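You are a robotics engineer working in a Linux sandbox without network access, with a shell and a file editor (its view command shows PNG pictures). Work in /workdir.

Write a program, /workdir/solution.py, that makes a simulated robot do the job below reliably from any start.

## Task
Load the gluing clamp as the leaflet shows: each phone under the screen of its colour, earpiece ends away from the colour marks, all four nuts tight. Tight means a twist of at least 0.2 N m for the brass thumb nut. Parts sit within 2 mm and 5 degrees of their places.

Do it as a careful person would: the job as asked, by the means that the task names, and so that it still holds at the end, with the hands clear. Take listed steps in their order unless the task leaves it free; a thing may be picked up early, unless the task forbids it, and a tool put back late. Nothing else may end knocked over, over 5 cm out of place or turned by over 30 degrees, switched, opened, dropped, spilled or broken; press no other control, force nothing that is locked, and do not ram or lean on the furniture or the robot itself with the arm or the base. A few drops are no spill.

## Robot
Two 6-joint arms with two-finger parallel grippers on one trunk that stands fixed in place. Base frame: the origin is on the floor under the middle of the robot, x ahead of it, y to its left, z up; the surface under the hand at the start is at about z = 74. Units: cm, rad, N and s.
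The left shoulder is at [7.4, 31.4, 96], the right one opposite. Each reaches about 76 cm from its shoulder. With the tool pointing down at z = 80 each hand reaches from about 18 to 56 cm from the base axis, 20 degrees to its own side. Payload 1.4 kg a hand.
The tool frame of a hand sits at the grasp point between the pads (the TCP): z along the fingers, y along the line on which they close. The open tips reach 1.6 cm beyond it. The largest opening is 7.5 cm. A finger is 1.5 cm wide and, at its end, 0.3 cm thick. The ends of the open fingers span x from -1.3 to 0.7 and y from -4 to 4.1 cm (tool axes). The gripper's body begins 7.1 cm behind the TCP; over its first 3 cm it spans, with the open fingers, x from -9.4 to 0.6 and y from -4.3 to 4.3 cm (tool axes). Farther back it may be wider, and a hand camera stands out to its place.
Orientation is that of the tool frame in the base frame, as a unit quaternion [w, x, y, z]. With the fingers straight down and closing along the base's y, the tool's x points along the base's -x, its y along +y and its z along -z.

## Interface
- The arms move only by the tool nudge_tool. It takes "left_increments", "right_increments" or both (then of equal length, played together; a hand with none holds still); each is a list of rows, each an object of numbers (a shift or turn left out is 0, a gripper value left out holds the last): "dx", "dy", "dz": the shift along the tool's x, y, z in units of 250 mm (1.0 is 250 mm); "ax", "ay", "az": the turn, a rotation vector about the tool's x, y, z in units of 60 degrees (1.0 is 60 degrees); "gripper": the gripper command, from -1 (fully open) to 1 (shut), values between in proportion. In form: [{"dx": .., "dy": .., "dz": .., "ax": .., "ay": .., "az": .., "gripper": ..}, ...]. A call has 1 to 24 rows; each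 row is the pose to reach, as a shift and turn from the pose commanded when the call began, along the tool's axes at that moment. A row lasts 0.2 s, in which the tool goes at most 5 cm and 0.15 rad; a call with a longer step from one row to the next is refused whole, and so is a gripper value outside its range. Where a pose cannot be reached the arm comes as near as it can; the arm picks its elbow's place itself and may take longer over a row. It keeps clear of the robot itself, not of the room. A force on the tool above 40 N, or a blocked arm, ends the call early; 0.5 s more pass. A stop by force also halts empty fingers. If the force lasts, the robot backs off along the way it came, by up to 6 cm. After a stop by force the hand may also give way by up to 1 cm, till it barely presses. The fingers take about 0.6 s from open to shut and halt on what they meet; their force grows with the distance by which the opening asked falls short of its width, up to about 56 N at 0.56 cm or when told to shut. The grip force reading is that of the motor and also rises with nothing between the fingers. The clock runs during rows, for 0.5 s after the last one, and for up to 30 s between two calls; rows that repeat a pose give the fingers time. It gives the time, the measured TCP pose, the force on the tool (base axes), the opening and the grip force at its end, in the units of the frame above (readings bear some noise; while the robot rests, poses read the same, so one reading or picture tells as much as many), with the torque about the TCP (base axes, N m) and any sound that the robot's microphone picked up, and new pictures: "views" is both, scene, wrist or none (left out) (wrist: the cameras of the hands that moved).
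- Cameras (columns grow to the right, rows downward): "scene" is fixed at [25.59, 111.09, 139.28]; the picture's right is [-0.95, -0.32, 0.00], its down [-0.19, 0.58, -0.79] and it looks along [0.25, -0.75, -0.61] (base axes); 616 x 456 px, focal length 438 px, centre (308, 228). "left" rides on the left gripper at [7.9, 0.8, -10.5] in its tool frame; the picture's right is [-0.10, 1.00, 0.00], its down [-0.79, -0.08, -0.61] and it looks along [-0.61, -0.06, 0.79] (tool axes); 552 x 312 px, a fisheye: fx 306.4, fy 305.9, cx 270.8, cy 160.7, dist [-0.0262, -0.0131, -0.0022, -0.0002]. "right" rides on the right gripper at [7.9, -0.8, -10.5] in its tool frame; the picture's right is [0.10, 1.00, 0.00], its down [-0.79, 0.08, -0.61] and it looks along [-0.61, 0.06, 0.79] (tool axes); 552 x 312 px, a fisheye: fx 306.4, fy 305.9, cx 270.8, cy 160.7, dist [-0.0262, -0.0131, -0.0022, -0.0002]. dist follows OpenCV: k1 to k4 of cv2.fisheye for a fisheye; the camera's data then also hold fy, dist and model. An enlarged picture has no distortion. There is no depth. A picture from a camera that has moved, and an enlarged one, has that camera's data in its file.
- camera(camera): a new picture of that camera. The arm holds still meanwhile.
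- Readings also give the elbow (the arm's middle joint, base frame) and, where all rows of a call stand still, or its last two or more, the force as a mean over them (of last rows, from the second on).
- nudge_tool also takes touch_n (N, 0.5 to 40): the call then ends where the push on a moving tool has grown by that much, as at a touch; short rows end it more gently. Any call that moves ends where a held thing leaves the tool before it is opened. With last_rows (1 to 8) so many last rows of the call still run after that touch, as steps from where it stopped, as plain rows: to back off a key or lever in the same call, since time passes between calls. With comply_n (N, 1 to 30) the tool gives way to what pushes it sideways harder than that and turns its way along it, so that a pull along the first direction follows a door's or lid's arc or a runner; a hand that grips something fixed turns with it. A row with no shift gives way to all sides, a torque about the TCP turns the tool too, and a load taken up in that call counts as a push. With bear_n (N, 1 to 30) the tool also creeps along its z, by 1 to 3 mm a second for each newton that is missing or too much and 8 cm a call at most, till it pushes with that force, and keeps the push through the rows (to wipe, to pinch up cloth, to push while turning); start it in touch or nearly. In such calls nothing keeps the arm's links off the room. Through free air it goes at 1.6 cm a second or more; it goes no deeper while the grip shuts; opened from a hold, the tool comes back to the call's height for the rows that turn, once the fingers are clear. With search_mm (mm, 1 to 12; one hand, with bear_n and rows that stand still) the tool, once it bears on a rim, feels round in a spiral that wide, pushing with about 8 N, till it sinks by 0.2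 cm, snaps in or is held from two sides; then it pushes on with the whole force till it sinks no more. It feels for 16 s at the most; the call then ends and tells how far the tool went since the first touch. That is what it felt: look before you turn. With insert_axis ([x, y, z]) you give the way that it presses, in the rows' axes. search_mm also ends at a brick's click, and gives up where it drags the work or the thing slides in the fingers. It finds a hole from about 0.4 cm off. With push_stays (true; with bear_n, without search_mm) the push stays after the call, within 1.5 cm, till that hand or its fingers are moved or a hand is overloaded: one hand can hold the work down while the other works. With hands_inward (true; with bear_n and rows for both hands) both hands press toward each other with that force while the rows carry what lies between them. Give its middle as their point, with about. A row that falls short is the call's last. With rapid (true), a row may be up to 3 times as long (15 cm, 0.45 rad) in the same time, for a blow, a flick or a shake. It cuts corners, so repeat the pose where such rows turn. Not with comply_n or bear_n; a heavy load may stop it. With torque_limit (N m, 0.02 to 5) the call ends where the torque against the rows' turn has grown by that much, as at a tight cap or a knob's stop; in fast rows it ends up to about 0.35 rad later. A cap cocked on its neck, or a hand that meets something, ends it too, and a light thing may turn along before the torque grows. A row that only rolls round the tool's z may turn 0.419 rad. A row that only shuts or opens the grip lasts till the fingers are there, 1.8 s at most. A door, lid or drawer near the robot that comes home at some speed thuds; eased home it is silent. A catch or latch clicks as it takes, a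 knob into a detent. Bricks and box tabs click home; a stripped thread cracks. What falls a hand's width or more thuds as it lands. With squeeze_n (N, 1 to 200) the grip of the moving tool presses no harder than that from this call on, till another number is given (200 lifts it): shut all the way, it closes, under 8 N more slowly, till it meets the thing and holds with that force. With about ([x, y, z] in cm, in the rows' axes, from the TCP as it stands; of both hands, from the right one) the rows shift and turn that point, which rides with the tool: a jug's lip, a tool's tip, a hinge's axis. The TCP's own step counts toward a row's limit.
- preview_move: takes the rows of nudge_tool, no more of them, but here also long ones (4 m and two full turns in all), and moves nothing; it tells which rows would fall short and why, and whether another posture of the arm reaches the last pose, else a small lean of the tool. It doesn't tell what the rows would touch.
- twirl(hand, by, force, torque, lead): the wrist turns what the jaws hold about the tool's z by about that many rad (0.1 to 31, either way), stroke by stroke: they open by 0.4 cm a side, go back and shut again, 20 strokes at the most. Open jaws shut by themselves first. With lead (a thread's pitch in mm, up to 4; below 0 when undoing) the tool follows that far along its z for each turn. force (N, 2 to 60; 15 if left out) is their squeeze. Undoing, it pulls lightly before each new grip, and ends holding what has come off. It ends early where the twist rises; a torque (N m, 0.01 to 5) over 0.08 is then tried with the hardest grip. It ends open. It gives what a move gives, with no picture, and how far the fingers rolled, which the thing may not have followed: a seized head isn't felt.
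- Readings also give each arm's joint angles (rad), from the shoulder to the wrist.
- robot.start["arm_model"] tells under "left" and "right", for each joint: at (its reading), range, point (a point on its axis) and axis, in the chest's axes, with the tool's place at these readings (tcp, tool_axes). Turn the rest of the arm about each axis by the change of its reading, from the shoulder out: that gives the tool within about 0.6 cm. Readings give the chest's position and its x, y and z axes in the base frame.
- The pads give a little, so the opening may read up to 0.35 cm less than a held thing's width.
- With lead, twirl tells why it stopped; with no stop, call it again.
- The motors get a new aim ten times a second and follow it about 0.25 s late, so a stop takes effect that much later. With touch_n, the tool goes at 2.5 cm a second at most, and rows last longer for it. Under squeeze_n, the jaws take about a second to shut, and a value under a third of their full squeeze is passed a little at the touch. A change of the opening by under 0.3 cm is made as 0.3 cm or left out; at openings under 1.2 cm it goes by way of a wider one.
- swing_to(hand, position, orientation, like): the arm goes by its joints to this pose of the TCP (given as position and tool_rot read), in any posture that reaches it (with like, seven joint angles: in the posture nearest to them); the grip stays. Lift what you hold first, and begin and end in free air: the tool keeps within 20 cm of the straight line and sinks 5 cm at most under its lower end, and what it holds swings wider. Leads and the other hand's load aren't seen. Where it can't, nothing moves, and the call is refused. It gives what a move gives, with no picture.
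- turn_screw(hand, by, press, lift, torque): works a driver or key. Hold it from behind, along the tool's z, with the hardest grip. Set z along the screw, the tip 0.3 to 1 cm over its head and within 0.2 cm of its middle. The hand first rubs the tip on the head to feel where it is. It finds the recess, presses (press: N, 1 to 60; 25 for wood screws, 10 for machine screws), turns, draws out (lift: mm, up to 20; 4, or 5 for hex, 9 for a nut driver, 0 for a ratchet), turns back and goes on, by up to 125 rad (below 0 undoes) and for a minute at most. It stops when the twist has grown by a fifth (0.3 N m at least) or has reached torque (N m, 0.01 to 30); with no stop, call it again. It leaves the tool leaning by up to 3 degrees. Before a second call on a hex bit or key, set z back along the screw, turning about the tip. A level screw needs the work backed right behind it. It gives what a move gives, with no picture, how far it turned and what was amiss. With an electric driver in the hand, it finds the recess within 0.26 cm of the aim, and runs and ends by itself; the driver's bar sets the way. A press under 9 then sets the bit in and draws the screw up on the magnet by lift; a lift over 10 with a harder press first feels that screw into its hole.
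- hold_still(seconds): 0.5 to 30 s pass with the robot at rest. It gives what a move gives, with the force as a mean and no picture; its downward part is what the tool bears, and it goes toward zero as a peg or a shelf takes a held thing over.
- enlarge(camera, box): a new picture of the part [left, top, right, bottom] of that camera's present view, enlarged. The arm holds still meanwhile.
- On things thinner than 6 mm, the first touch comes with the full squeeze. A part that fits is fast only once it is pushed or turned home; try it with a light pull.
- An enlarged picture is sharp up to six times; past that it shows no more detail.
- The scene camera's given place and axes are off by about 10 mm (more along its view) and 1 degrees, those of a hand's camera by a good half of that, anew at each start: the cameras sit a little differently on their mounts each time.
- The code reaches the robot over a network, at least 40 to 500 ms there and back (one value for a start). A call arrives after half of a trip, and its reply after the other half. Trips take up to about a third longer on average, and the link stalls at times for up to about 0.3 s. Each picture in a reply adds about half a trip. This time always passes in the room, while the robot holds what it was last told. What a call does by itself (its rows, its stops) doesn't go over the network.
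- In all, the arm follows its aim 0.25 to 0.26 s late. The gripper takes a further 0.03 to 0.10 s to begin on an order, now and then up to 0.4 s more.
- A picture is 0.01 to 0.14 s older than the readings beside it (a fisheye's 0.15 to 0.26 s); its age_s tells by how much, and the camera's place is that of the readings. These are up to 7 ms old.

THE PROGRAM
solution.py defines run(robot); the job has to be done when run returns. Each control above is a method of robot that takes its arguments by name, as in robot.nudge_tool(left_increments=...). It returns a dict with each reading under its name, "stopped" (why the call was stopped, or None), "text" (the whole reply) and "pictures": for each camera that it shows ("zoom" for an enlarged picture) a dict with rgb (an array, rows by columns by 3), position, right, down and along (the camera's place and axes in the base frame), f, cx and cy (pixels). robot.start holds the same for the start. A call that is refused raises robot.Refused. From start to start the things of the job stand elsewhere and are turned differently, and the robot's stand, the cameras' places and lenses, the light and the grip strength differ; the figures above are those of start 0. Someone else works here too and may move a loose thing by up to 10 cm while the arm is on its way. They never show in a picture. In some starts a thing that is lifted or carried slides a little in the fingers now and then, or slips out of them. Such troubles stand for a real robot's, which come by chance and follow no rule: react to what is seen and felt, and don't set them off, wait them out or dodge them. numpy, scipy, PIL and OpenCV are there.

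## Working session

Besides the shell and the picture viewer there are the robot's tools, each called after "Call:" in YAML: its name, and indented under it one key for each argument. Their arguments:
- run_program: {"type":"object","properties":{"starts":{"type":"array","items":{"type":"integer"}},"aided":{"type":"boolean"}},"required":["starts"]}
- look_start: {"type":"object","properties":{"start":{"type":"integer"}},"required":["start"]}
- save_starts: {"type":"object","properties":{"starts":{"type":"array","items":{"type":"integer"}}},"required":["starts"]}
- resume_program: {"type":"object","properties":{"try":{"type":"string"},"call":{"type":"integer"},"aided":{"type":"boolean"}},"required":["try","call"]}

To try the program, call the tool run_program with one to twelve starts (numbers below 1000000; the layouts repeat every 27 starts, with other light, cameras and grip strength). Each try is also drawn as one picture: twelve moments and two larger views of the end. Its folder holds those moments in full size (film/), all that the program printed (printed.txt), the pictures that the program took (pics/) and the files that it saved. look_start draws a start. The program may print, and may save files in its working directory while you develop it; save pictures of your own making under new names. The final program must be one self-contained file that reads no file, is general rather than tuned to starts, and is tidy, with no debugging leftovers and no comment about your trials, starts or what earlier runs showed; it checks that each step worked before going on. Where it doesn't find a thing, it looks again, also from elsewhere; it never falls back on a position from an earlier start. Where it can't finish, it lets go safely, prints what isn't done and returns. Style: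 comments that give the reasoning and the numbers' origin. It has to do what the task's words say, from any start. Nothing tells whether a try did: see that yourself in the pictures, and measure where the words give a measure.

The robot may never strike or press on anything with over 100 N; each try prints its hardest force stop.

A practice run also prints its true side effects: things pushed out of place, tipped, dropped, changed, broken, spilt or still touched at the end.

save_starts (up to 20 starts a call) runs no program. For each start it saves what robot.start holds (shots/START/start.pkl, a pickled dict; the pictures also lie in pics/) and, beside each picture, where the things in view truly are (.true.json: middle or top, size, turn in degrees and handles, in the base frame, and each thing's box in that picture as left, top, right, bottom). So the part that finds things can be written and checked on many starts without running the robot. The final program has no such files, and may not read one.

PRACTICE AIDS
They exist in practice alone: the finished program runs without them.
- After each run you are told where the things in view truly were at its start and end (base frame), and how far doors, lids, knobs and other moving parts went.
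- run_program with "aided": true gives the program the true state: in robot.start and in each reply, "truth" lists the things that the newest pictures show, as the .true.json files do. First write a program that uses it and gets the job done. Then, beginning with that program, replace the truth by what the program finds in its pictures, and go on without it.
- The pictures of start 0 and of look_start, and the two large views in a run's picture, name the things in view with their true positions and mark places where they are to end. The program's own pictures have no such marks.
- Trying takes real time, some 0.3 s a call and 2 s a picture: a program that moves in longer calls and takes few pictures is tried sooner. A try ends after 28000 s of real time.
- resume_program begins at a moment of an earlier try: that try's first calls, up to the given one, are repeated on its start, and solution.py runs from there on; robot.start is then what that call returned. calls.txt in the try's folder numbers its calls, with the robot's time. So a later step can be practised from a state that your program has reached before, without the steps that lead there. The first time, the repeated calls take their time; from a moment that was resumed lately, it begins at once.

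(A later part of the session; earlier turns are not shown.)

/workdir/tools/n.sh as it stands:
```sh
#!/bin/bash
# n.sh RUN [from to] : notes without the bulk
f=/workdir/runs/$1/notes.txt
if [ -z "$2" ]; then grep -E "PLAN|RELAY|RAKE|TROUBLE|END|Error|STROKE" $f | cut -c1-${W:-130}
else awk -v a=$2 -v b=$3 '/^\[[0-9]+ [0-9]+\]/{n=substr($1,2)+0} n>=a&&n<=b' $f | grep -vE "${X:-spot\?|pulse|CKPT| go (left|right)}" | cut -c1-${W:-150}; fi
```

```bash
cd /workdir && cat src/30_vision.py; cat tmp/pics.py; cat tools/ov.py
```

```text
# ---------------------------------------------------------------- seeing

def luminance(c):
    return c @ np.array([0.3, 0.5, 0.2], np.float32)


# How much of a tint a colour has; an edge of that tint has more of it inside than outside.
TINTS = {
    'dark': lambda c: -luminance(c),
    'light': luminance,
    'black': lambda c: 0.5 * c.min(-1) - 1.5 * c.max(-1),
    'blue': lambda c: c[..., 2] - c[..., 0],
    'gold': lambda c: c[..., 0] - c[..., 2],
    'red': lambda c: c[..., 0] - 1.5 * c[..., 1],
    'orange': lambda c: np.minimum(c[..., 0] - c[..., 1], 3 * (c[..., 1] - c[..., 2])),
    'steel': lambda c: 2 * (c[..., 2] - c[..., 1]) + 0.5 * np.minimum(c[..., 1] - c[..., 0], 0),
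}


def mat_colour(pictures):
    """The mat has the commonest of the bright, greenish colours; it serves as the white balance.

    A camera's cast mostly trades red for blue. The mat has about as much of each, the floor 40 % more red.
    """
    c = np.vstack([p.rgb[::3, ::3].reshape(-1, 3) for p in pictures]).astype(float) + 1
    r, g, b = np.log(c[c[:, 1] > 80].T)
    chroma, bins = np.c_[r - b, 2 * g - r - b], np.arange(-0.4, 0.5, 0.01)
    weights = ramp(r - b, 0.2, 0.05) * chroma[:, 1].clip(0, 0.25) ** 2
    counts = cv2.GaussianBlur(np.histogram2d(*chroma.T, bins, weights=weights)[0], (0, 0), 2)
    peak = bins[list(np.unravel_index(counts.argmax(), counts.shape))] + 0.005
    return np.median(c[c[:, 1] > 80][norm(chroma - peak) < 0.05], axis=0)


def colour_classes(rgb, mat):
    """Soft memberships, 0 to 1, by hue, saturation and brightness beside the mat's."""
    balanced = (rgb * (np.array([0.89, 1.0, 0.89]) / mat)).astype(np.float32)
    hue, sat, value = cv2.split(cv2.cvtColor(balanced, cv2.COLOR_RGB2HSV))

    def hues(low, high, soft=5):
        return ramp(np.abs(wrap(hue - (low + high) / 2, 360)), (high - low + soft) / 2, (high - low - soft) / 2)
    lit = ramp(value, 0.12, 0.22)
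    # Blur thins a phone's rim, but leaves it a cast of over 0.11 where it is gold or blue.
    cast = (balanced[..., 2] - balanced[..., 0]) / (balanced[..., 2] + balanced[..., 0] + 0.02)
    glare = np.maximum(ramp(value, 1.35, 1.5), ramp(rgb[..., :2].min(2), 238, 250))
    return {
        'warm': ramp(cast, -0.04, -0.1),
        'cool': ramp(cast, 0.05, 0.11),
        'black': ramp(value, 0.52, 0.34) * ramp(sat * value, 0.24, 0.14),
        'dim': ramp(value / cv2.blur(value, (21, 21)).clip(0.05), 0.9, 0.65),
        'mat': ramp(balanced[..., 1] / balanced[..., ::2].mean(2).clip(0.01), 1.04, 1.09) * ramp(sat, 0.45, 0.3) * lit,
        'red': hues(-25, 5) * ramp(sat, 0.2, 0.35) * lit,
        'orange': hues(6, 25) * ramp(sat, 0.4, 0.55) * lit,
        'gold': hues(21, 60) * ramp(sat, 0.22, 0.38) * lit,
        'blue': hues(195, 245) * ramp(sat, 0.35, 0.5) * lit,
        'brass': np.maximum(hues(30, 72) * ramp(sat, 0.25, 0.4) * lit, glare),
    }


class Sighting:
    """A fitted pose with its covariance, and the share and number of edge points that agree."""

    def __init__(self, T, spread, share=0.0, count=0):
        self.T, self.spread, self.share, self.count = T, spread, share, count
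        self.colour = self.cover = self.merit = 0.0


class Picture:
    """A hand camera's picture. T is the camera's pose; `hand` lists (solid, pose) in the way."""

    def __init__(self, data, T=np.eye(4), mat=None, hand=()):
        self.rgb, self.T, self.mat, self.hand = np.asarray(data['rgb']), T, mat, list(hand)
        self.f = np.array([data['f'], data.get('fy') or data['f']], float)
        self.centre = np.array([data['cx'], data['cy']], float)
        self.lens = np.r_[data['dist'][::-1], 1] if data.get('model') == 'fisheye' else None
        self.smooth = cv2.GaussianBlur(self.rgb.astype(np.float32), (0, 0), 0.7)

    def pixel(self, points):
        X = apply(inv(self.T), points)
        if self.lens is None:
            return X[..., :2] / np.maximum(X[..., 2:], 1e-3) * self.f + self.centre
        r = np.maximum(norm(X[..., :2]), 1e-9)
        angle = np.minimum(np.arctan2(r, X[..., 2]), 1.4)
        return X[..., :2] * (angle * np.polyval(self.lens, angle ** 2) / r)[..., None] * self.f + self.centre

    def ray(self, pixels):
        d = (pixels - self.centre) / self.f
        if self.lens is not None:
            angle = r = np.maximum(norm(d), 1e-9)
            for _ in range(10):
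                angle = r / np.polyval(self.lens, angle ** 2)
            d = d * (np.tan(angle) / r)[..., None]
        return unit(np.c_[d, np.ones(len(d))]) @ self.T[:3, :3].T

    def ground(self, pixel, z):
        eye, ray = self.T[:3, 3], self.ray(np.array([pixel], float))[0]
        return eye + ray * (z - eye[2]) / min(ray[2], -0.3)

    def colours(self, pixels):
        """Pixel i covers i to i + 1 in the cameras' data, hence the half."""
        at = (pixels - 0.5).astype(np.float32)
        return cv2.remap(self.smooth, at[..., 0], at[..., 1], cv2.INTER_CUBIC, borderMode=cv2.BORDER_REPLICATE)

    def shows(self, points, others=()):
        pixels = self.pixel(points)
        seen = (pixels > 3).all(1) & (pixels < np.array(self.rgb.shape[1::-1]) - 4).all(1)
        for bodies, margin in ((self.hand, 0.15), (others, 0.06)):
            for solid, T in bodies:
                back = inv(T)
                seen[seen] = ~solid.hides(apply(back, self.T[:3, 3]), apply(back, points[seen]), margin, 0.99)
        return seen

    def edges(self, shape, T, reach, others):
        """For each model edge point, the sight line to the best edge within `reach` rad across it."""
        eye = self.T[:3, 3]
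        distance = norm(T[:3, 3] - eye)
        step = np.clip(min(6 * distance / self.f[0], 0.1 * shape.half[0]), 0.08, 0.3)
        blur = distance * max(3 / self.f[0], 1.5 * reach)
        points, along, out, tint = shape.edge_points(apply(inv(T), eye), step, blur)
        seen = self.shows(apply(T, points), others)
        if seen.sum() < 8:
            return None
        points, along, out, tint = points[seen], along[seen], out[seen], tint[seen]
        X, d = apply(T, points), along @ T[:3, :3].T
        across = unit(np.cross(X - eye, d))
        across *= np.sign((across * (out @ T[:3, :3].T)).sum(1))[:, None]
        at = self.pixel(X)
        tangent = unit(self.pixel(X + 1e-3 * d) - at)
        normal = tangent[:, ::-1] * (-1, 1)
        gain = ((self.pixel(X + 1e-4 * norm(X - eye)[:, None] * across) - at) * normal).sum(1) / 1e-4
        normal *= np.sign(gain)[:, None]
        width = np.clip(reach * np.median(np.abs(gain)), 2, 45)
        offsets = np.arange(-int(width) - 3, int(width) + 4.0)
        profile = np.mean([self.colours((at + s * tangent)[:, None] + offsets[:, None] * normal[:, None])
                           for s in (-1.2, 0, 1.2)], axis=0)
        change = norm(profile[:, 2:] - profile[:, :-2])
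        contrast = change.copy()
        for name in set(tint) - {'any'}:
            amount = TINTS[name](profile[tint == name])
            contrast[tint == name] = amount[:, :-2] - amount[:, 2:]
        contrast, middle, offsets = contrast[:, 1:-1], change[:, 1:-1], offsets[2:-2]
        # An edge is a peak of colour change with the right sense, above the grain of 4 grey levels.
        peak = (middle >= change[:, :-2]) & (middle > change[:, 2:]) & (contrast > np.maximum(4, 0.2 * middle))
        merit = peak * np.sqrt(np.abs(contrast)) * np.exp(-0.5 * (offsets / width) ** 2)
        i, j = np.arange(len(at)), merit.argmax(1)
        a, b, c = change[i, j], change[i, j + 1], change[i, j + 2]
        offset = offsets[j] + np.clip(0.5 * (a - c) / np.minimum(a - 2 * b + c, -1e-6), -0.5, 0.5)
        weight = (merit[i, j] > 0) * np.clip(contrast[i, j] / 15, 0, 1)
        return points, along, self.ray(at + offset[:, None] * normal), np.abs(gain), weight

    def colour_score(self, shape, T, others):
        """Agreement of the patches with their colour classes, -1 to 1, and the share of them in view."""
        total, weights, cover = 0.0, 1e-9, []
        for colour, weight, points in shape.patches:
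            points = apply(T, points)
            seen = self.shows(points, others)
            cover.append(seen.mean())
            if seen.any() and colour != 'dim':
                member = colour_classes(self.colours(self.pixel(points[seen])[None]), self.mat)[colour]
                total += weight * seen.mean() * (2 * member.mean() - 1)
                weights += abs(weight) * seen.mean()
        return total / weights, np.mean(cover)

    def right_way_round(self, shape, T, others):
        """Above 0 where a screen's slot and button are at the ends where the pose has them, below 0 if swapped."""
        a, b = shape.half
        u, v = np.meshgrid(np.linspace(0.78 * a, 0.98 * a, 20), np.linspace(-0.6 * b, 0.6 * b, 45))
        slot = np.hypot(u - 0.886 * a, (np.abs(v) - 0.24 * b).clip(0))
        ring = np.hypot(u - 0.879 * a, v) - 0.15 * b
        score = 0.0
        for end in (-1, 1):
            points = apply(T, np.stack([end * u, v, 0 * u], -1))
            if self.shows(points.reshape(-1, 3), others).all():
                colours = self.colours(self.pixel(points))
                # The edges across the screen drop out with the median along them.
                ink = norm(colours - np.median(colours, axis=0)).astype(np.float32)
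                fits = [cv2.matchTemplate(ink, np.exp(-(d[2:-2, 2:-2] / 0.12) ** 2).astype(np.float32),
                                          cv2.TM_CCOEFF_NORMED).max() for d in (slot, ring)]
                score += end * (fits[0] - fits[1])
        return score

    def sight(self, shape, T, reach, trust, others=()):
        shape = WHEEL if shape is NUT and slope(T) > 1.2 else shape
        found = fit([self], shape, T, reach, trust, others)
        found.colour, found.cover = self.colour_score(shape, found.T, others)
        found.merit = (found.share + found.colour) / 2
        return found

    def polish(self, shape, seen, trust, others=()):
        """Parallel edges let a fit catch on the wrong ones, so a poor one is tried again from round about."""
        along = unit((seen.T - self.T)[:3, 3])
        for d in (0.4 * along, 0.25 * unit(np.cross(along, UP)), 0.2 * UP):
            for sense in (1, -1) if seen.share < 0.82 else ():
                other = self.sight(shape, shift(*sense * d) @ seen.T, 0.2, trust, others)
                seen = other if other.share > seen.share + 0.03 else seen
        return seen

    def candidates(self, shape, plane, radius, most, others=(), yaws=None):
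        """Poses in a plane where the shape's colour patches match best, best first."""
        cell, size = 0.3, norm(shape.half) + 1.7
        k, n = int(size / cell) + 1, int((radius + size) / cell) + 1
        axis = np.arange(-n, n + 1) * cell
        points = apply(plane, np.stack(np.meshgrid(axis, axis, 0), -1).reshape(-1, 3))
        seen = self.shows(points, others).reshape(len(axis), -1)
        classes = colour_classes(self.colours(self.pixel(points).reshape(len(axis), -1, 2)), self.mat)
        maps = {colour: ((2 * classes[colour] - 1) * seen).astype(np.float32) for colour, _, _ in shape.patches}
        if yaws is None:
            # Steps that move the far corner by about 0.6 cm.
            yaws = np.linspace(0, shape.period, int(shape.period * size / 0.7) + 1, endpoint=False)
        scores = np.zeros((len(yaws), 2 * (n - k) + 1, 2 * (n - k) + 1), np.float32)
        for score, yaw in zip(scores, yaws):
            kernels = {colour: np.zeros((2 * k + 1, 2 * k + 1), np.float32) for colour in maps}
            for colour, weight, spots in shape.patches:
                column, row = (np.round(apply(turn(z=yaw), spots)[:, :2] / cell).astype(int) + k).T
                np.add.at(kernels[colour], (row, column), weight / len(spots))
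            for colour in maps:
                score += cv2.matchTemplate(maps[colour], kernels[colour], cv2.TM_CCORR)
        best, which = scores.max(0) / sum(abs(w) for _, w, _ in shape.patches), scores.argmax(0)
        found = []
        while len(found) < most and best.max() > 0.3:
            row, column = map(int, np.unravel_index(best.argmax(), best.shape))
            found.append(plane @ flat(axis[column + k], axis[row + k], 0, yaws[which[row, column]]))
            cv2.circle(best, (column, row), int(min(2.5, 1.6 * shape.half.min()) / cell), -1, -1)
        return found


def fit(pictures, shape, T, reach, trust, others=()):
    """Moves the pose T till the shape's edges lie on those in the pictures.

    `reach` is how far off they may be at first, in cm. `trust` is the guess's spread: sideways and
    in height in cm, in slope and in heading in rad.
    """
    guess, prior = T, np.diag(np.repeat(trust, (2, 1, 2, 1)) ** -2.0)
    angle = reach / norm(T[:3, 3] - pictures[0].T[:3, 3])
    while True:
        found = [(p, p.edges(shape, T, angle, others)) for p in pictures]
        found = [(np.tile(p.T[:3, 3], (len(e[0]), 1)), *e) for p, e in found if e]
        if not found:
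            return Sighting(guess, np.linalg.inv(prior))
        eye, points, along, rays, gain, weight = map(np.concatenate, zip(*found))
        for i in range(6):
            X = apply(T, points)
            normal = unit(np.cross(rays, along @ T[:3, :3].T)) * (gain / norm(X - eye))[:, None]
            error = (normal * (X - eye)).sum(1)
            J = np.c_[normal, np.cross(X - T[:3, 3], normal)]
            # Points that disagree lose their say as the limit, in pixels, shrinks.
            limit = np.maximum(0.6 * 0.7 ** i * angle * gain, 0.6)
            w = weight / (1 + (error / limit) ** 2) ** 2 / (2 * limit) ** 2
            spread = np.linalg.inv(J.T @ (J * w[:, None]) + prior)
            T = moved(T, -spread @ (J.T @ (w * error) + prior @ gap(guess, T)))
        if angle < 0.005:
            good = (weight > 0) & (np.abs(error) < np.maximum(1.0, 0.025 * gain / norm(X - eye)))
            return Sighting(T, spread, good.mean(), good.sum())
        angle /= 2
exec(open('tmp/ck.py').read())
from functools import lru_cache
@lru_cache(20)
def logs(run):
    L=pickle.load(open(f'runs/{run}/log.pkl','rb')); seen=pickle.load(open(f'runs/{run}/seen.pkl','rb'))
    cks=sorted(int(f.split('_')[-1][:-4]) for f in glob.glob(f'runs/{run}/ck_*.pkl'))
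    return L,seen,cks
@lru_cache(50)
def job(run,n): return load(f'runs/{run}/ck_{n}.pkl')
def state(run,n):
    cks=logs(run)[2]; return job(run,max([c for c in cks if c<=n] or cks[:1]))
def pic(run,n):
    L=logs(run)[0]; H=state(run,n)
    k,p=next(iter(L[n][3].items())); P=Picture(dict(p,rgb=cv2.imdecode(p['png'],1))); side=L[n][1]['camera']; arm=getattr(H,side)
    k=max(i for i in range(n) if side+'_joint angles' in L[i][2]); q0,o0=arm.q,arm.opening; arm.take(L[k][2])
    P.arm,P.q,P.opening,P.n=arm,arm.q,arm.opening,n; arm.q,arm.opening=q0,o0
    return arm.locate(P)
"usage: ov.py run cols scale idx|a:b ... : logged pictures with the fitted models -> tmp/a.png"
exec(open('/workdir/dev/common.py').read())
run,cols,sc=sys.argv[1],int(sys.argv[2]),float(sys.argv[3]); d=f'/workdir/runs/{run}/'
L=pickle.load(open(d+'log.pkl','rb')); S=pickle.load(open(d+'seen.pkl','rb')); ims=[]; idx=[]
SH={s.name:s for s in [BED,*COUNT]}
for a in sys.argv[4:]:
    idx+=list(range(int(a.split(':')[0]),min(len(L),int(a.split(':')[1])+1))) if ':' in a else [int(a)]
for i in idx:
    for k,p in L[i][3].items():
        p['rgb']=cv2.imdecode(p['png'],1); mine=[s for s in S if s[0]==i]; pic=Picture(p)
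        if mine: pic.hand=[(b,inv(mine[0][4])) for b in finger_bodies(mine[0][5])]
        im=pic.rgb.copy()
        for s in mine:
            others=[(SH[o[1]].solids[0],o[2]) for o in mine if o[1]!=s[1] and o[1]!='bed']
            e=pic.edges(SH[s[1]],s[2],.004,others)
            if e is None: continue
            P,al,rays,g,w=e; uv=pic.pixel(apply(s[2],P)); q=pic.pixel(rays*10)
            for a,b,ww in zip(uv,q,w): cv2.circle(im,tuple(int(v) for v in (a-.5)*16),12,(0,255,0) if ww>0 and norm(a-b)<1.2 else (255,0,255),-1,cv2.LINE_AA,4)
        im=cv2.resize(im,None,fx=sc,fy=sc,interpolation=cv2.INTER_AREA if sc<1 else cv2.INTER_CUBIC)
        cv2.putText(im,f'{i} '+' '.join('%s %d'%(s[1].split()[-1],100*s[3]) for s in mine),(4,14),0,.5,(255,255,0),1); ims.append(im)
sheet(ims,cols)
```

```bash
cd /workdir && cat src/20_shapes.py; ls shots | head -3; ls shots/0 shots/0/* | head; head -c 900 shots/0/pics/*scene*.true.json
```

```text
# ---------------------------------------------------------------- the parts

class Shape:
    """What a thing looks like. Its origin is the middle of its top face, u runs along it, w up."""

    def __init__(self, name, half, thick, period=2 * np.pi):
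        self.name, self.half, self.thick, self.period = name, np.array(half), thick, period
        self.kind = name.split()[-1]
        # Height of the top face over the table as laid out: the mat is 0.4 thick, a screen's stand 0.85.
        self.top = thick + (1.25 if self.kind == 'screen' else 0.4)
        self.solids, self.lines, self.patches = [], [], []
        a, b = half
        skin = circle(a, 16) if period == 0 else np.vstack([frame(a - 0.1, b - 0.1, 0.2, 0.5), grid(-a, a, -b, b, 1.0)])
        self.skin = np.c_[skin, np.zeros(len(skin))]

    def solid(self, vertices, tint=None, room=np.inf):
        """`room` is how far an edge is from the next one that it could be taken for."""
        self.solids.append(Solid(vertices, tint, room))

    def line(self, a, b, outward, tint, room=np.inf):
        """A printed edge, with more of the tint on its inner side."""
        self.lines.append((np.array(a, float), np.array(b, float), np.array(outward, float), tint, room))

    def rectangle(self, u0, u1, v0, v1, tint, room=np.inf, trim=0.1, w=0.02):
        for u, out in ((u0, -1), (u1, 1)):
            self.line((u, v0 + trim, w), (u, v1 - trim, w), (out, 0, 0), tint, room)
        for v, out in ((v0, -1), (v1, 1)):
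            self.line((u0 + trim, v, w), (u1 - trim, v, w), (0, out, 0), tint, room)

    def ring(self, centre, radius, tint, room=np.inf, w=0.0):
        for d in circle(1, 12):
            middle, side = np.r_[centre + radius * d, w], 0.24 * radius * np.array([-d[1], d[0], 0])
            self.line(middle - side, middle + side, (*d, 0), tint, room)

    def patch(self, colour, weight, points, plane=np.eye(4)):
        """Points that show the colour class, or with a weight below 0 do not."""
        self.patches.append((colour, weight, apply(plane, np.c_[points, np.zeros(len(points))])))

    def edge_points(self, eye, step, blur):
        """Points along the edges that the eye sees, with direction, outward direction and tint."""
        edges = [(*line[:4], -1) for line in self.lines if line[4] > blur]
        for i, solid in enumerate(self.solids):
            if solid.tint and solid.room > blur:
                edges += [(*edge, solid.tint, i) for edge in zip(*solid.outline(eye))]
        if self.kind in ('pad', 'platen', 'nut') and blur < 0.2:
            edges += [(*edge, 'any', 0) for edge in zip(*self.solids[0].creases(eye))]
        a, b, out, tint, owner = map(np.array, zip(*edges))
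        count = np.floor(norm(b - a) / step + 0.7).astype(int)
        e = np.repeat(np.arange(len(a)), count)
        t = (np.arange(len(e)) - np.repeat(np.cumsum(count) - count, count) + 0.5) / count[e]
        points, keep = a[e] + t[:, None] * (b - a)[e], np.ones(len(e), bool)
        # An outline in front of another solid of the same thing has no contrast, so it goes too.
        far = np.where(owner[e] < 0, 0.985, 9.0)
        for i, solid in enumerate(self.solids):
            keep &= ~solid.hides(eye, points, 0.02, far) | (owner[e] == i)
        e = e[keep]
        return points[keep], unit(b - a)[e], out[e], tint[e]


# All sizes below are in cm and were measured in enlarged pictures of the parts.
COLOURS = ('white', 'gold', 'blue')
PHONE_HALF = {'white': (5.8, 2.8), 'gold': (6.2, 2.95), 'blue': (6.6, 3.1)}
NEST_V = {'white': 8.4, 'gold': 0.0, 'blue': -8.4}
STUD_U, STUD_V, STUD_TOP = 3.6, 13.3, 5.1
FACE = 0.35  # tool x of the fingers' side that faces the camera; the tip ends 1.3 behind it
TIP = np.array([0.15, 0, 1.8])  # the point between the fingers that meets a table first, in the tool frame
ON_RIM = turn(y=np.pi / 2) @ shift(z=0.45)  # a nut that stands on its rim, in a level frame at the rim's middle
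RIM_TINT = {'white': 'light', 'gold': 'gold', 'blue': 'blue'}


def own_colour(shape, colour, points, weight):
    for other, cast in (('gold', 'warm'), ('blue', 'cool')):
        shape.patch(cast, weight if other == colour else -0.6 * weight, points)


def make_phone(colour):
    """u points to the earpiece end, which has the large board with the white chip."""
    a, b = PHONE_HALF[colour]
    shape = Shape(colour + ' phone', (a, b), 0.62)
    shape.solid(prism(rounded(a, b), -0.62, 0), RIM_TINT[colour], 0.25)
    lip = [(0, 0), (0.15, 0), (0.08, 0.22), (0, 0.22)]
    for su, sv in CORNERS:
        shape.solid([(su * (a - d), sv * (b - s), z) for d, z in lip for s in (0, 1.73)], RIM_TINT[colour], 0.12)
        shape.solid([(su * (a - s), sv * (b - d), z) for d, z in lip for s in (0, 1.73)], RIM_TINT[colour], 0.12)
    # The print scales with the phone: battery, flex strip, large board, small board and chip.
    battery, strip, large, small, chip = np.array([
        (-0.694, 0.387, -0.370, 0.773), (-0.755, 0.425, -0.701, -0.479), (0.464, 0.869, -0.775, 0.774),
        (-0.888, -0.760, -0.739, 0.738), (0.539, 0.795, 0.087, 0.669)]) * (a, a, b, b)
    for box, tint in ((battery, 'dark'), (strip, 'gold'), (large, 'dark'), (small, 'dark'), (chip, 'light')):
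        shape.rectangle(*box, tint)
    for inset, tint in ((0.242, 'dark'), (0.436, 'light')):
        shape.rectangle(inset - a, a - inset, inset - b, b - inset, tint, 0.19, 0.2)
    shape.patch('black', 1.0, grid(*battery, 0.3))
    shape.patch('black', -0.4, grid(*chip, 0.3))
    shape.patch('black', -0.3, grid(*strip, 0.3))
    shape.patch('black', -0.3, frame(a + 0.2, b + 0.2, 0.5, 0.3))
    shape.patch('gold', 1.0, grid(*strip, 0.3))
    shape.patch('gold', -1.0, grid(*battery, 0.3))
    own_colour(shape, colour, frame(a - 0.2, b - 0.2, 0.16, 0.3), 0.8)
    return shape


def make_screen(colour):
    """u points to the earpiece slot; the other end has the round button."""
    a, b = np.array(PHONE_HALF[colour]) - 0.2
    shape = Shape(colour + ' screen', (a, b), 0.3)
    shape.solid(prism(rounded(a, b), -0.3, 0), 'any', 0.27)
    display = (-0.7445 * a, 0.778 * a, -0.899 * b, 0.899 * b)
    # The display lacks the bezel's colour; mere darkness would also fit the blue bezel's outer edge.
    shape.rectangle(*display, {'white': 'dark', 'gold': 'blue', 'blue': 'gold'}[colour])
    shape.rectangle(0.873 * a, 0.899 * a, -0.24 * b, 0.24 * b, 'dark', 0.3, 0.03)
    shape.ring((-0.879 * a, 0), 0.165 * b, 'any', 0.3, 0.02)
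    bezel = np.vstack([grid(s * 0.8 * a, s * 0.98 * a, -0.95 * b, 0.95 * b, 0.3) for s in (-1, 1)])
    shape.patch('black', 1.0, grid(*display, 0.3))
    shape.patch('black', -0.7, bezel)
    shape.patch('black', -0.3, frame(a, b, 0.5, 0.3))
    own_colour(shape, colour, bezel, 0.7)
    shape.patch('mat', -0.5, bezel)
    return shape


def make_slab(name, a, b, thick, corner, colour, tint):
    shape = Shape(name, (a, b), thick, np.pi)
    shape.solid(prism(rounded(a, b, corner), -thick, 0), tint)
    shape.patch(colour, 0.5, grid(-a, a, -b, b, 0.3))
    shape.patch(colour, 0.5, frame(a - 0.8, b - 0.8, 0.6, 0.3))
    shape.patch(colour, -1.0, frame(a + 0.3, b + 0.3, 0.7, 0.3))
    return shape


def make_pad(width=5.2):
    """In a grip the foam narrows, along its whole length, to the fingers' opening."""
    return make_slab('pad', 5.6, width / 2, 0.8, 0.4, 'orange', 'orange')


def make_bar():
    """It is 2.2 wide, but its rounded edges make it look 0.03 narrower."""
    shape = make_slab('bar', 14.5, 1.085, 1.0, 0.25, 'red', 'red')
    for end in (-1, 1):
        shape.ring((end * STUD_V, 0), 0.475, 'any', 0.4)
        shape.line((end * 14.5, -0.8, 0.02), (end * 14.5, 0.8, 0.02), (end, 0, 0), 'any')
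        shape.patch('red', -0.3, grid(end * 14.9, end * 15.9, -1.1, 1.1, 0.3))
        shape.patch('red', 0.3, grid(end * 11.5, end * 14.3, -0.9, 0.9, 0.3))
    return shape


def make_nut(on_rim=False):
    """The knurled rim is on top and hides the hub, unless the nut has fallen and stands like a wheel."""
    shape = Shape('nut', (1.3, 1.3), 1.4, 0)
    shape.solid(prism(circle(1.3), -0.9, 0), 'any')
    shape.solid(prism(circle(0.8), -1.4, -0.9), 'any' if on_rim else None)
    shape.ring((0, 0), 0.42, 'any', 0.4)
    inside, plane = np.vstack([circle(r) for r in (0.65, 0.9, 1.15)]), np.eye(4)
    if on_rim:
        inside, plane = np.vstack([grid(-0.3, 0.3, -1.1, 1.1, 0.2), grid(-0.9, -0.5, -0.6, 0.6, 0.15)]), inv(ON_RIM)
    shape.patch('brass', 1.0, inside, plane)
    shape.patch('brass', -1.0, np.vstack([circle(r) for r in (2.0, 2.3)]), plane)
    return shape


def make_bed():
    """u points away from the colour marks."""
    shape = Shape('bed', (8.25, 14.5), 1.4)
    shape.rectangle(-8.25, 8.25, -14.5, 14.5, 'steel', 0.6, 0.8, 0)
    stop = [(0, 0), (0.5, 0), (0.5, 0.4), (0.15, 0.4), (0, 0.25)]
    stops, around = [], []
    for colour, v in NEST_V.items():
        a, b = np.array(PHONE_HALF[colour]) + 0.04
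        for su, sv in CORNERS:
            shape.solid([(su * (a + d), v + sv * (b + s), z) for d, z in stop for s in (-1.3, 0.5)], 'dark')
            shape.solid([(su * (a + s), v + sv * (b + d), z) for d, z in stop for s in (-1.3, 0)], 'dark')
            stops += [(su * (a + 0.25), v + sv * (b - s)) for s in (-0.25, 0.2, 0.6, 1.0)]
            stops += [(su * (a - s), v + sv * (b + 0.25)) for s in (0.2, 0.6, 1.0)]
            around += [(su * (a + 0.3), v + sv * (b - 2.0)), (su * (a - 2.1), v + sv * (b + 0.7))]
        shape.rectangle(-8.1, -7.5, v - 1.4, v + 1.4, RIM_TINT[colour], trim=0.05, w=0)
        if colour != 'white':
            shape.patch(colour, 0.3, grid(-8.0, -7.6, v - 1.2, v + 1.2, 0.3))
            shape.patch(colour, -0.3, grid(7.6, 8.0, v - 1.2, v + 1.2, 0.3))
    for su, sv in CORNERS:
        centre = (su * STUD_U, sv * STUD_V)
        shape.solid(prism(circle(0.4, 24, centre), 0, STUD_TOP - 0.24)
                    + [(*p, STUD_TOP) for p in circle(0.23, 24, centre)], 'any')
        shape.skin = np.vstack([shape.skin] + [(*p, w) for p in circle(0.4, 8, centre) for w in (1, 2, 3, 4, STUD_TOP)])
    shape.skin = np.vstack([shape.skin, np.c_[stops, np.full(len(stops), 0.4)]])
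    shape.patch('dim', 1.0, stops)
    shape.patch('dim', -1.0, around)
    shape.patch('mat', -0.4, frame(7.0, 12.8, 1.0, 0.5))
    shape.patch('mat', 0.4, grid(-10.5, -9.0, -14, 14, 0.5))
    return shape


def make_fingers(opening):
    """Both fingers in the tool frame: bodies that hide and collide, and the outline of the tips."""
    shape = Shape('fingers', (0, 0), 0)
    for side in (-1, 1):
        def at(x, y, z):
            return np.array((FACE + x, side * (opening / 2 + y), z))
        near, outer, far = at(0, 0, 1.6), at(0, 0.283, 1.6), at(-1.29, -0.02, 1.45)
        for a, b, out in ((near, outer, (0, 0, 1)), (near, far, (0, -side, 0)),
                          (far, at(-3.9, 0.11, -1.5), (0, -side, 0)), (outer, at(0, 0.6, -0.2), (0, side, 0))):
            shape.line(a + 0.08 * (b - a), b - 0.08 * (b - a), out, 'dark')
    return shape


@lru_cache(64)
def finger_bodies(opening):
    tip = [(0, 0, 1.6), (0, 0.3, 1.6), (-1.3, 0, 1.5), (-1.3, 0.3, 1.5)]
    neck = [(0, 0, -0.5), (0, 0.7, -0.5), (-3.1, 0, -0.5), (-3.1, 0.5, -0.5)]
    root = [(0, 0, -7), (0, 3.3, -7), (-8.7, 0, -7), (-8.7, 1.5, -7)]
    bodies = [Solid([(FACE + x, side * (opening / 2 + y), z) for x, y, z in part])
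              for side in (-1, 1) for part in (tip + neck, neck + root)]
    return bodies + [Solid(prism([(x, y) for x in (0.6, -9.4) for y in (-4.6, 4.6)], -12, -6.3))]


def fingertips(opening):
    return [TIP + (x, side * (opening / 2 + 0.1), 0) for x in (0, -1.1) for side in (-1, 1)]


# The camera is a cube of 2.3 cm on a strut; 0.4 cm is added for its mount's play.
CAMERA_BODY = Solid([(x, y, z) for x, z in ((8.9, -9.3), (10.8, -11.7), (8.4, -13.6), (0, -13.6), (0, -11.5))
                     for y in (-2.4, 2.4)])
PHONE = {colour: make_phone(colour) for colour in COLOURS}
SCREEN = {colour: make_screen(colour) for colour in COLOURS}
PLATEN = make_slab('platen', 5.7, 2.75, 0.8, 0.27, 'black', 'black')
PAD, BAR, NUT, WHEEL, BED = make_pad(), make_bar(), make_nut(), make_nut(on_rim=True), make_bed()
STAND = Shape('stand', (4.35, 2.05), 0.85)  # 0.35 larger all round, as its place is known only from its screen's
COUNT = {**dict.fromkeys([*PHONE.values(), *SCREEN.values()], 1), PAD: 3, PLATEN: 3, BAR: 2, NUT: 4}
0
1
10
shots/0/start.pkl

shots/0:
pics
start.pkl

shots/0/pics:
000_left.json
000_left.png
000_left.true.json
{"time_s": 0.0, "things": [{"name": "gluing clamp bed", "centre": [51.7, 30.0, 77.6], "size": [29.0, 16.5, 6.4], "yaw": -90.0, "tilt": 0, "foot_top_z": [74.4, 80.8], "box": [252, 170, 353, 266]}, {"name": "open white phone", "centre": [35.2, 60.7, 74.8], "size": [5.6, 11.6, 0.8], "yaw": 94.0, "tilt": 0, "foot_top_z": [74.4, 75.2], "box": [306, 314, 376, 353]}, {"name": "white replacement screen", "centre": [37.1, 9.0, 75.4], "size": [5.2, 11.2, 0.3], "yaw": -90.0, "tilt": 0, "foot_top_z": [75.3, 75.6], "box": [360, 176, 386, 190]}, {"name": "orange foam pad", "centre": [53.3, 69.0, 74.8], "size": [5.2, 11.2, 0.8], "yaw": -90.0, "tilt": 0, "foot_top_z":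 [74.4, 75.2], "box": [195, 324, 264, 365]}, {"name": "black platen", "centre": [53.3, 9.0, 74.8], "size": [5.5, 11.4, 0.8], "yaw": -90.0, "tilt": 0, "foot_top_z": [74.4, 75.2], "box": [302, 168, 346, 186]}, {"name": "open gold phone", "cen
```

```bash
cd /workdir && python3 tools/ov.py 031_start45 2 1.3 485 560 558 447 && ls runs/031_start45/film; X='spot\?|pulse|CKPT' W=190 tools/n.sh 031_start45 476 486
```

```text
00_0s.png
01_83s.png
02_200s.png
03_326s.png
04_501s.png
05_765s.png
06_1165s.png
07_1441s.png
08_1778s.png
09_2191s.png
10_2698s.png
11_3189s.png
[477 968]   held 0.77 0.69 128 [-0.05  0.00  0.00 -0.00 -0.00  0.00] [0.02 0.01 0.01]
[477 968]   bed 0.80 156 [ 0.01 -0.10  0.05 -0.00 -0.00 -0.00] [0.01 0.01 0.01] [ 0.04 -0.17  0.08  0.00 -0.00 -0.01]
[477 968] miss [ 0.19  0.07  0.76  0.63 -0.66  0.18]
[480 972]   held 0.77 0.64 129 [-0.00  0.00 -0.00 -0.00 -0.00 -0.00] [0.02 0.01 0.01]
[480 972]   bed 0.81 157 [ 0.02  0.05  0.02 -0.00 -0.00  0.00] [0.01 0.01 0.01] [ 0.07 -0.11  0.10  0.00 -0.00 -0.00]
[480 972] miss [ 0.25 -0.02  0.79  0.36 -0.83  0.04]
[481 974] lower 0.79 2.80 [-0.30  0.09 -0.82  0.00  0.02 -0.00] [-2.2, 0.5, 2.2]
[482 974]   held 0.80 0.69 134 [ 0.04 -0.00  0.00  0.00  0.00  0.00] [0.02 0.01 0.01]
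[482 974]   bed 0.78 170 [-0.06  0.08 -0.07  0.00  0.00 -0.00] [0.01 0.01 0.01] [ 0.01 -0.03  0.03  0.00 -0.00 -0.00]
[482 974] miss [ 0.02 -0.02 -0.00  0.43  0.22  0.04]
[483 976] eased [ 0.00 -0.08  0.03]
[485 978]   spot platen 0.82 0.59 0.93 158 [ 0.02 -0.11 -0.02  0.00  0.00 -0.00]
[485 978]   bed 0.80 188 [-0.00 -0.09  0.03  0.00 -0.00 -0.00] [0.01 0.01 0.01] [ 0.01 -0.12  0.05  0.00 -0.00 -0.01]
[485 978]   free 0.82 0.82 [ 0.02 -0.02 -0.04  0.02  0.05  0.06]
[485 978] CHECK platen [-0.01 -0.01 -0.01  0.03  0.07  0.13]
[486 981] go left [-0.01  0.67  1.57  0.41  1.54  0.05] miss [-0.04 -0.18 -0.45 -0.30 -0.04  0.10] [0.42 0.01 0.42]
[486 981] direct cost inf
```

View /workdir/tmp/a.png

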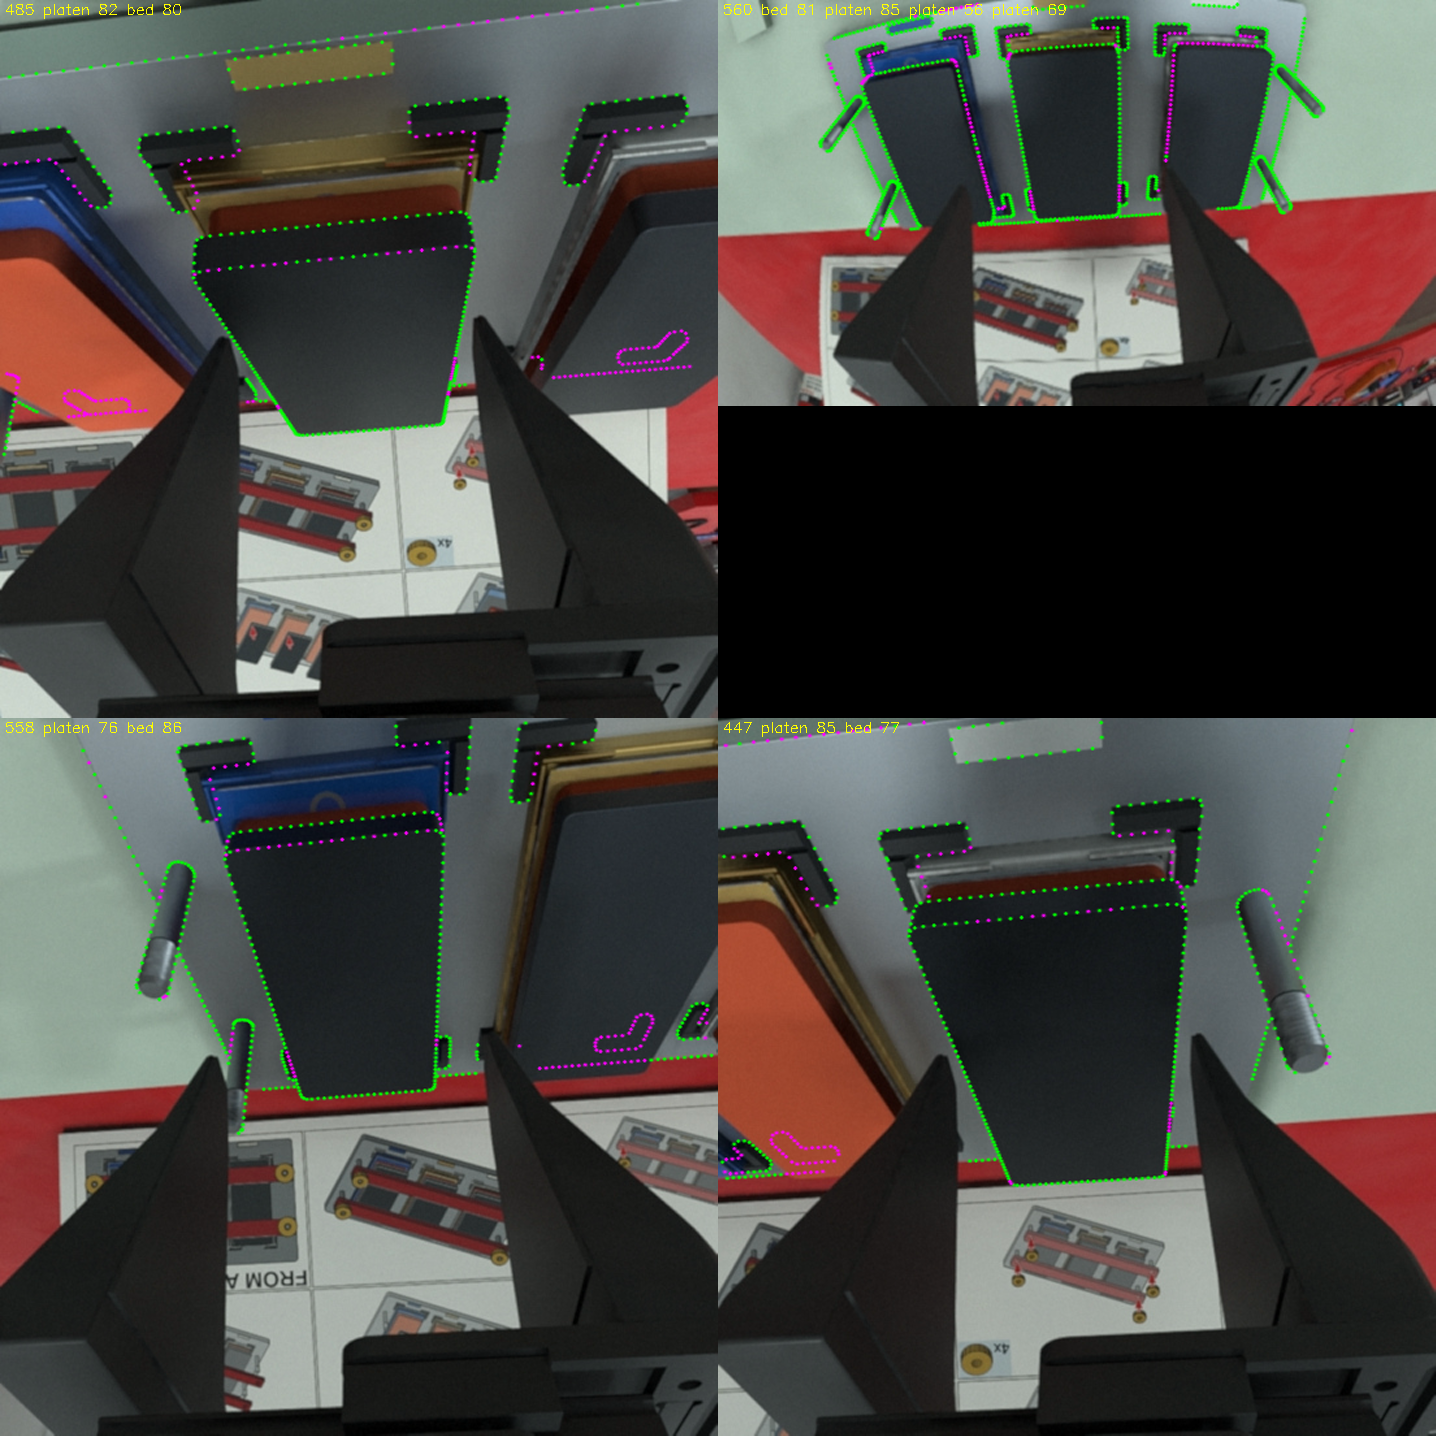

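View /workdir/runs/031_start45/film.png

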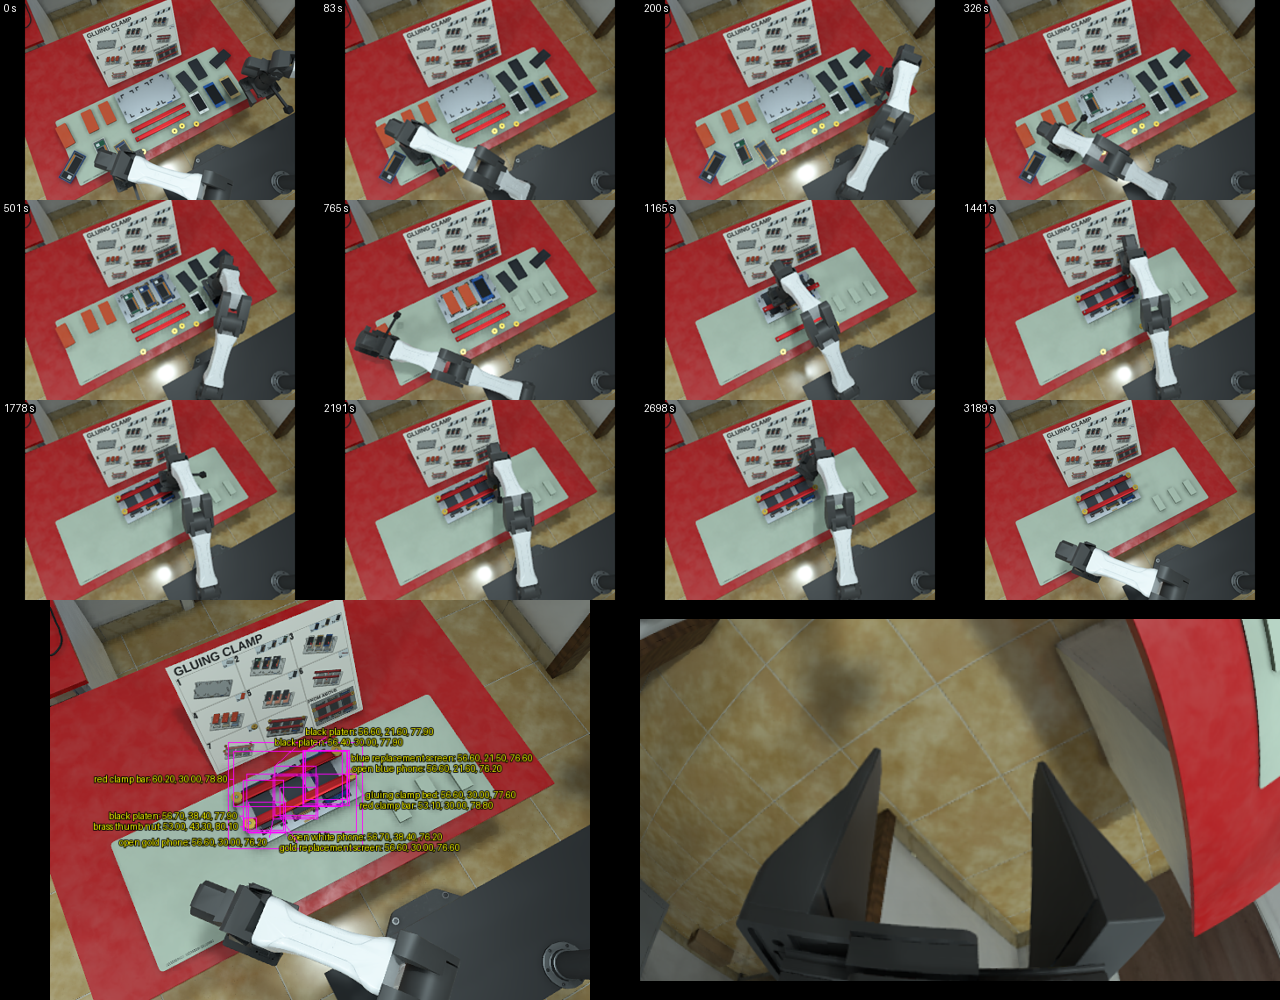

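```bash
cd /workdir && cat runs/031_start45/printed.txt | tail -30 | cut -c1-400; tail -3 runs/031_start45/calls.txt | cut -c1-300; ls runs/031_start45/pics | tail -5; ls runs/031_start45/pics | wc -l
```

```text
The clamp is loaded and all four nuts are tight.
1564 3181.6 s nudge_tool
1565 3183.4 s nudge_tool
1566 3188.4 s nudge_tool
986_zoom.png
988_zoom.json
988_zoom.png
995_zoom.json
995_zoom.png
758
```

```bash
cd /workdir && X='spot\?|pulse|CKPT| go |hop|spot nut' W=200 tools/n.sh 031_start45 790 1125 | head -90
```

```text
[790 1583]   bed 0.78 704 [ 0.06  0.32 -0.07  0.01  0.00  0.00] [0.01 0.01 0.02] [ 0.09  0.01 -0.00  0.00  0.01  0.00]
[790 1583] INSPECT platen 0.80 0.49 0.55 52 [-0.09 -0.01 -0.00  0.00 -0.00 -0.17]
[790 1583] INSPECT platen 0.47 0.57 0.49 28 [-0.09 -0.03  0.00  0.00 -0.00 -0.08]
[790 1583] INSPECT platen 0.68 0.59 0.50 42 [-0.05 -0.01 -0.00  0.00 -0.00  0.16]
[790 1583] STROKE [-3.60 13.30  5.70] -12.61 8.00 [ 85.94 -85.94]
[794 1593]   seize [ 0.22 -0.06  0.17]
[797 1602] RUN 3.00 0.05 5.86 [0.06 0.17 0.15] 2.31
[801 1610]   seize [ 0.02 -0.21  0.08]
[804 1619] RUN 6.00 0.10 5.87 [0.07 0.22 0.04] 2.37
[808 1628]   seize [-0.01 -0.21  0.23]
[811 1637] RUN 9.00 0.05 5.82 [0.05 0.22 0.18] 2.46
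[815 1645]   seize [ 0.01 -0.18  0.23]
[818 1654] RUN 12.00 0.08 5.75 [0.07 0.16 0.17] 2.46
[822 1662]   seize [-0.05 -0.15  0.21]
[825 1671] RUN 15.00 0.07 5.73 [0.09 0.13 0.15] 2.43
[829 1680]   seize [-0.05 -0.17  0.17]
[832 1689] RUN 18.00 0.04 5.68 [0.10 0.21 0.09] 2.31
[836 1697]   seize [-0.10 -0.15  0.20]
[839 1707] RUN 21.00 0.06 5.60 [0.07 0.16 0.14] 2.31
[843 1715]   seize [-0.05 -0.22  0.21]
[846 1724] RUN 24.00 0.08 5.51 [0.09 0.17 0.13] 2.40
[850 1732]   seize [-0.05 -0.14  0.22]
[853 1742] RUN 27.00 0.02 5.47 [0.09 0.17 0.14] 2.46
[857 1750]   seize [-0.07 -0.19  0.26]
[860 1759] RUN 30.00 0.09 5.36 [0.09 0.13 0.18] 2.46
[862 1762] STROKE [ -3.60 -13.30   5.70] -12.62 8.00 [ 85.94 -85.94]
[867 1774]   seize [ 0.23 -0.05  0.36]
[869 1778]   seize [-0.23 -0.40 -0.08]
[872 1787] RUN 3.00 0.07 5.68 [0.24 0.49 0.00] 2.31
[876 1796]   seize [-0.03 -0.14  0.06]
[879 1805] RUN 6.00 0.04 5.79 [ 0.18  0.16 -0.02] 2.43
[883 1813]   seize [ 0.03 -0.07  0.22]
[886 1822] RUN 9.00 0.06 5.71 [0.17 0.08 0.15] 2.46
[890 1831]   seize [-0.24  0.02  0.20]
[893 1840] RUN 12.00 0.05 5.66 [0.17 0.08 0.15] 2.46
[897 1848]   seize [-0.05 -0.13  0.20]
[900 1858] RUN 15.00 0.10 5.61 [0.14 0.21 0.13] 2.31
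[904 1866]   seize [-0.10 -0.02  0.18]
[907 1876] RUN 18.00 0.06 5.55 [0.17 0.02 0.14] 2.31
[911 1884]   seize [-0.46 -0.07  0.17]
[913 1888]   seize [-0.10 -0.04 -0.21]
[916 1898] RUN 21.00 0.08 5.34 [ 0.19  0.15 -0.14] 2.43
[920 1906]   seize [-0.17 -0.01  0.25]
[923 1915] RUN 24.00 0.07 5.42 [0.16 0.10 0.18] 2.46
[927 1924]   seize [-0.12  0.01  0.32]
[929 1928]   seize [0.02 0.09 0.38]
[931 1932]   seize [ 0.03 -0.00  0.12]
[934 1940] RUN 27.00 0.04 5.23 [0.16 0.11 0.16] 2.46
[938 1948]   seize [-0.14 -0.09  0.16]
[941 1958] RUN 30.00 0.06 5.27 [0.16 0.20 0.08] 2.31
[943 1961] STROKE [-3.60 13.30  5.70] -11.88 8.00 [ 71.62 -71.62]
[949 1976]   seize [0.25 0.14 0.51]
[951 1981]   seize [ 0.20 -0.02  0.08]
[965 2003] DRAW [-3.60 13.30] 32.38 0.04 6:0.00 13:0.00 19:-0.02 32:0.03 44:-0.01 57:0.08 69:0.00 82:0.02 95:0.02 107:0.01 120:0.04 132:0.06 136:0.03 [0.08 0.08 0.08] 2.40
[967 2006] STROKE [ -3.60 -13.30   5.70] -11.89 8.00 [ 71.62 -71.62]
[973 2019]   seize [0.35 0.00 0.60]
[975 2023]   seize [-0.25 -0.30 -0.01]
[989 2045] DRAW [ -3.60 -13.30] 32.38 0.04 6:0.01 13:0.02 19:0.02 32:0.06 44:0.00 57:0.03 69:0.02 82:0.03 95:0.00 107:0.03 120:0.01 132:0.04 136:0.03 [0.25 0.37 0.07] 2.43
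[991 2048] STROKE [-3.60 13.30  5.70] -11.88 8.00 [ 71.62 -71.62]
[997 2063]   seize [0.23 0.14 0.17]
[1011 2085] DRAW [-3.60 13.30] 34.75 0.03 6:0.03 13:0.03 19:0.01 32:0.05 44:0.04 57:0.01 69:0.01 82:0.05 95:0.05 107:0.02 120:0.03 132:0.03 136:0.03 [0.11 0.06 0.06] 2.31
[1013 2088] STROKE [ -3.60 -13.30   5.70] -11.89 8.00 [ 71.62 -71.62]
[1019 2101]   seize [-0.01  0.14  0.11]
[1033 2123] DRAW [ -3.60 -13.30] 34.75 0.05 6:-0.01 13:0.01 19:0.02 32:-0.01 44:0.02 57:0.05 69:0.03 82:0.02 95:0.01 107:0.03 120:-0.02 132:-0.02 136:0.02 [0.26 0.28 0.19] 2.43
[1035 2126] STROKE [-3.60 13.30  5.70] -11.88 8.00 [ 71.62 -71.62]
[1041 2140]   seize [0.14 0.19 0.09]
[1055 2162] DRAW [-3.60 13.30] 37.12 0.00 6:0.04 13:0.02 19:0.01 32:-0.01 44:0.01 57:0.04 69:0.02 82:0.01 95:0.03 107:0.04 120:0.06 132:0.03 136:-0.01 [ 0.21 -0.01  0.12] 2.31
[1057 2166] STROKE [ -3.60 -13.30   5.70] -11.89 8.00 [ 71.62 -71.62]
[1063 2179]   seize [ 0.09  0.15 -0.10]
[1077 2201] DRAW [ -3.60 -13.30] 37.12 0.03 6:0.06 13:0.05 19:0.00 32:0.05 44:0.07 57:0.06 69:0.05 82:0.06 95:0.07 107:0.04 120:0.04 132:0.07 136:0.05 [ 0.27  0.26 -0.04] 2.43
[1079 2204] STROKE [-3.60 13.30  5.70] -11.88 8.00 [ 71.62 -71.62]
[1085 2219]   seize [-0.08  0.13  0.02]
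[1095 2235] DRAW [-3.60 13.30] 38.55 0.05 6:0.03 13:0.01 19:0.05 32:0.05 44:0.10 57:0.09 69:0.26 76:0.29 82:0.36 [0.09 0.04 0.02] 2.31
[1097 2238] STROKE [ -3.60 -13.30   5.70] -11.89 8.00 [ 71.62 -71.62]
[1102 2248]   seize [-0.52  0.31 -0.30]
[1104 2252]   seize [-0.30 -0.22 -0.15]
[1113 2266] DRAW [ -3.60 -13.30] 38.12 0.06 6:0.07 13:0.10 19:0.13 25:0.18 32:0.12 38:0.11 50:0.34 57:0.37 [-0.38 -0.02 -0.01] 2.31
[1115 2269] STROKE [ 3.60 13.30  5.70] -8.81 29.00 [ 50.13 -50.13]
[1119 2277]   seize [ 0.07 -0.00  0.37]
[1121 2282]   seize [-0.15  0.02 -0.03]
[1123 2288] RUN 1.75 0.07 5.61 [ 0.10  0.18 -0.06] 2.49
```

```bash
cd /workdir && python3 tools/ov.py 031_start45 3 0.8 794 867 938 1102 1119 1209:1212 1305:1306 1520:1522 1543
```

```text
(no output)
```

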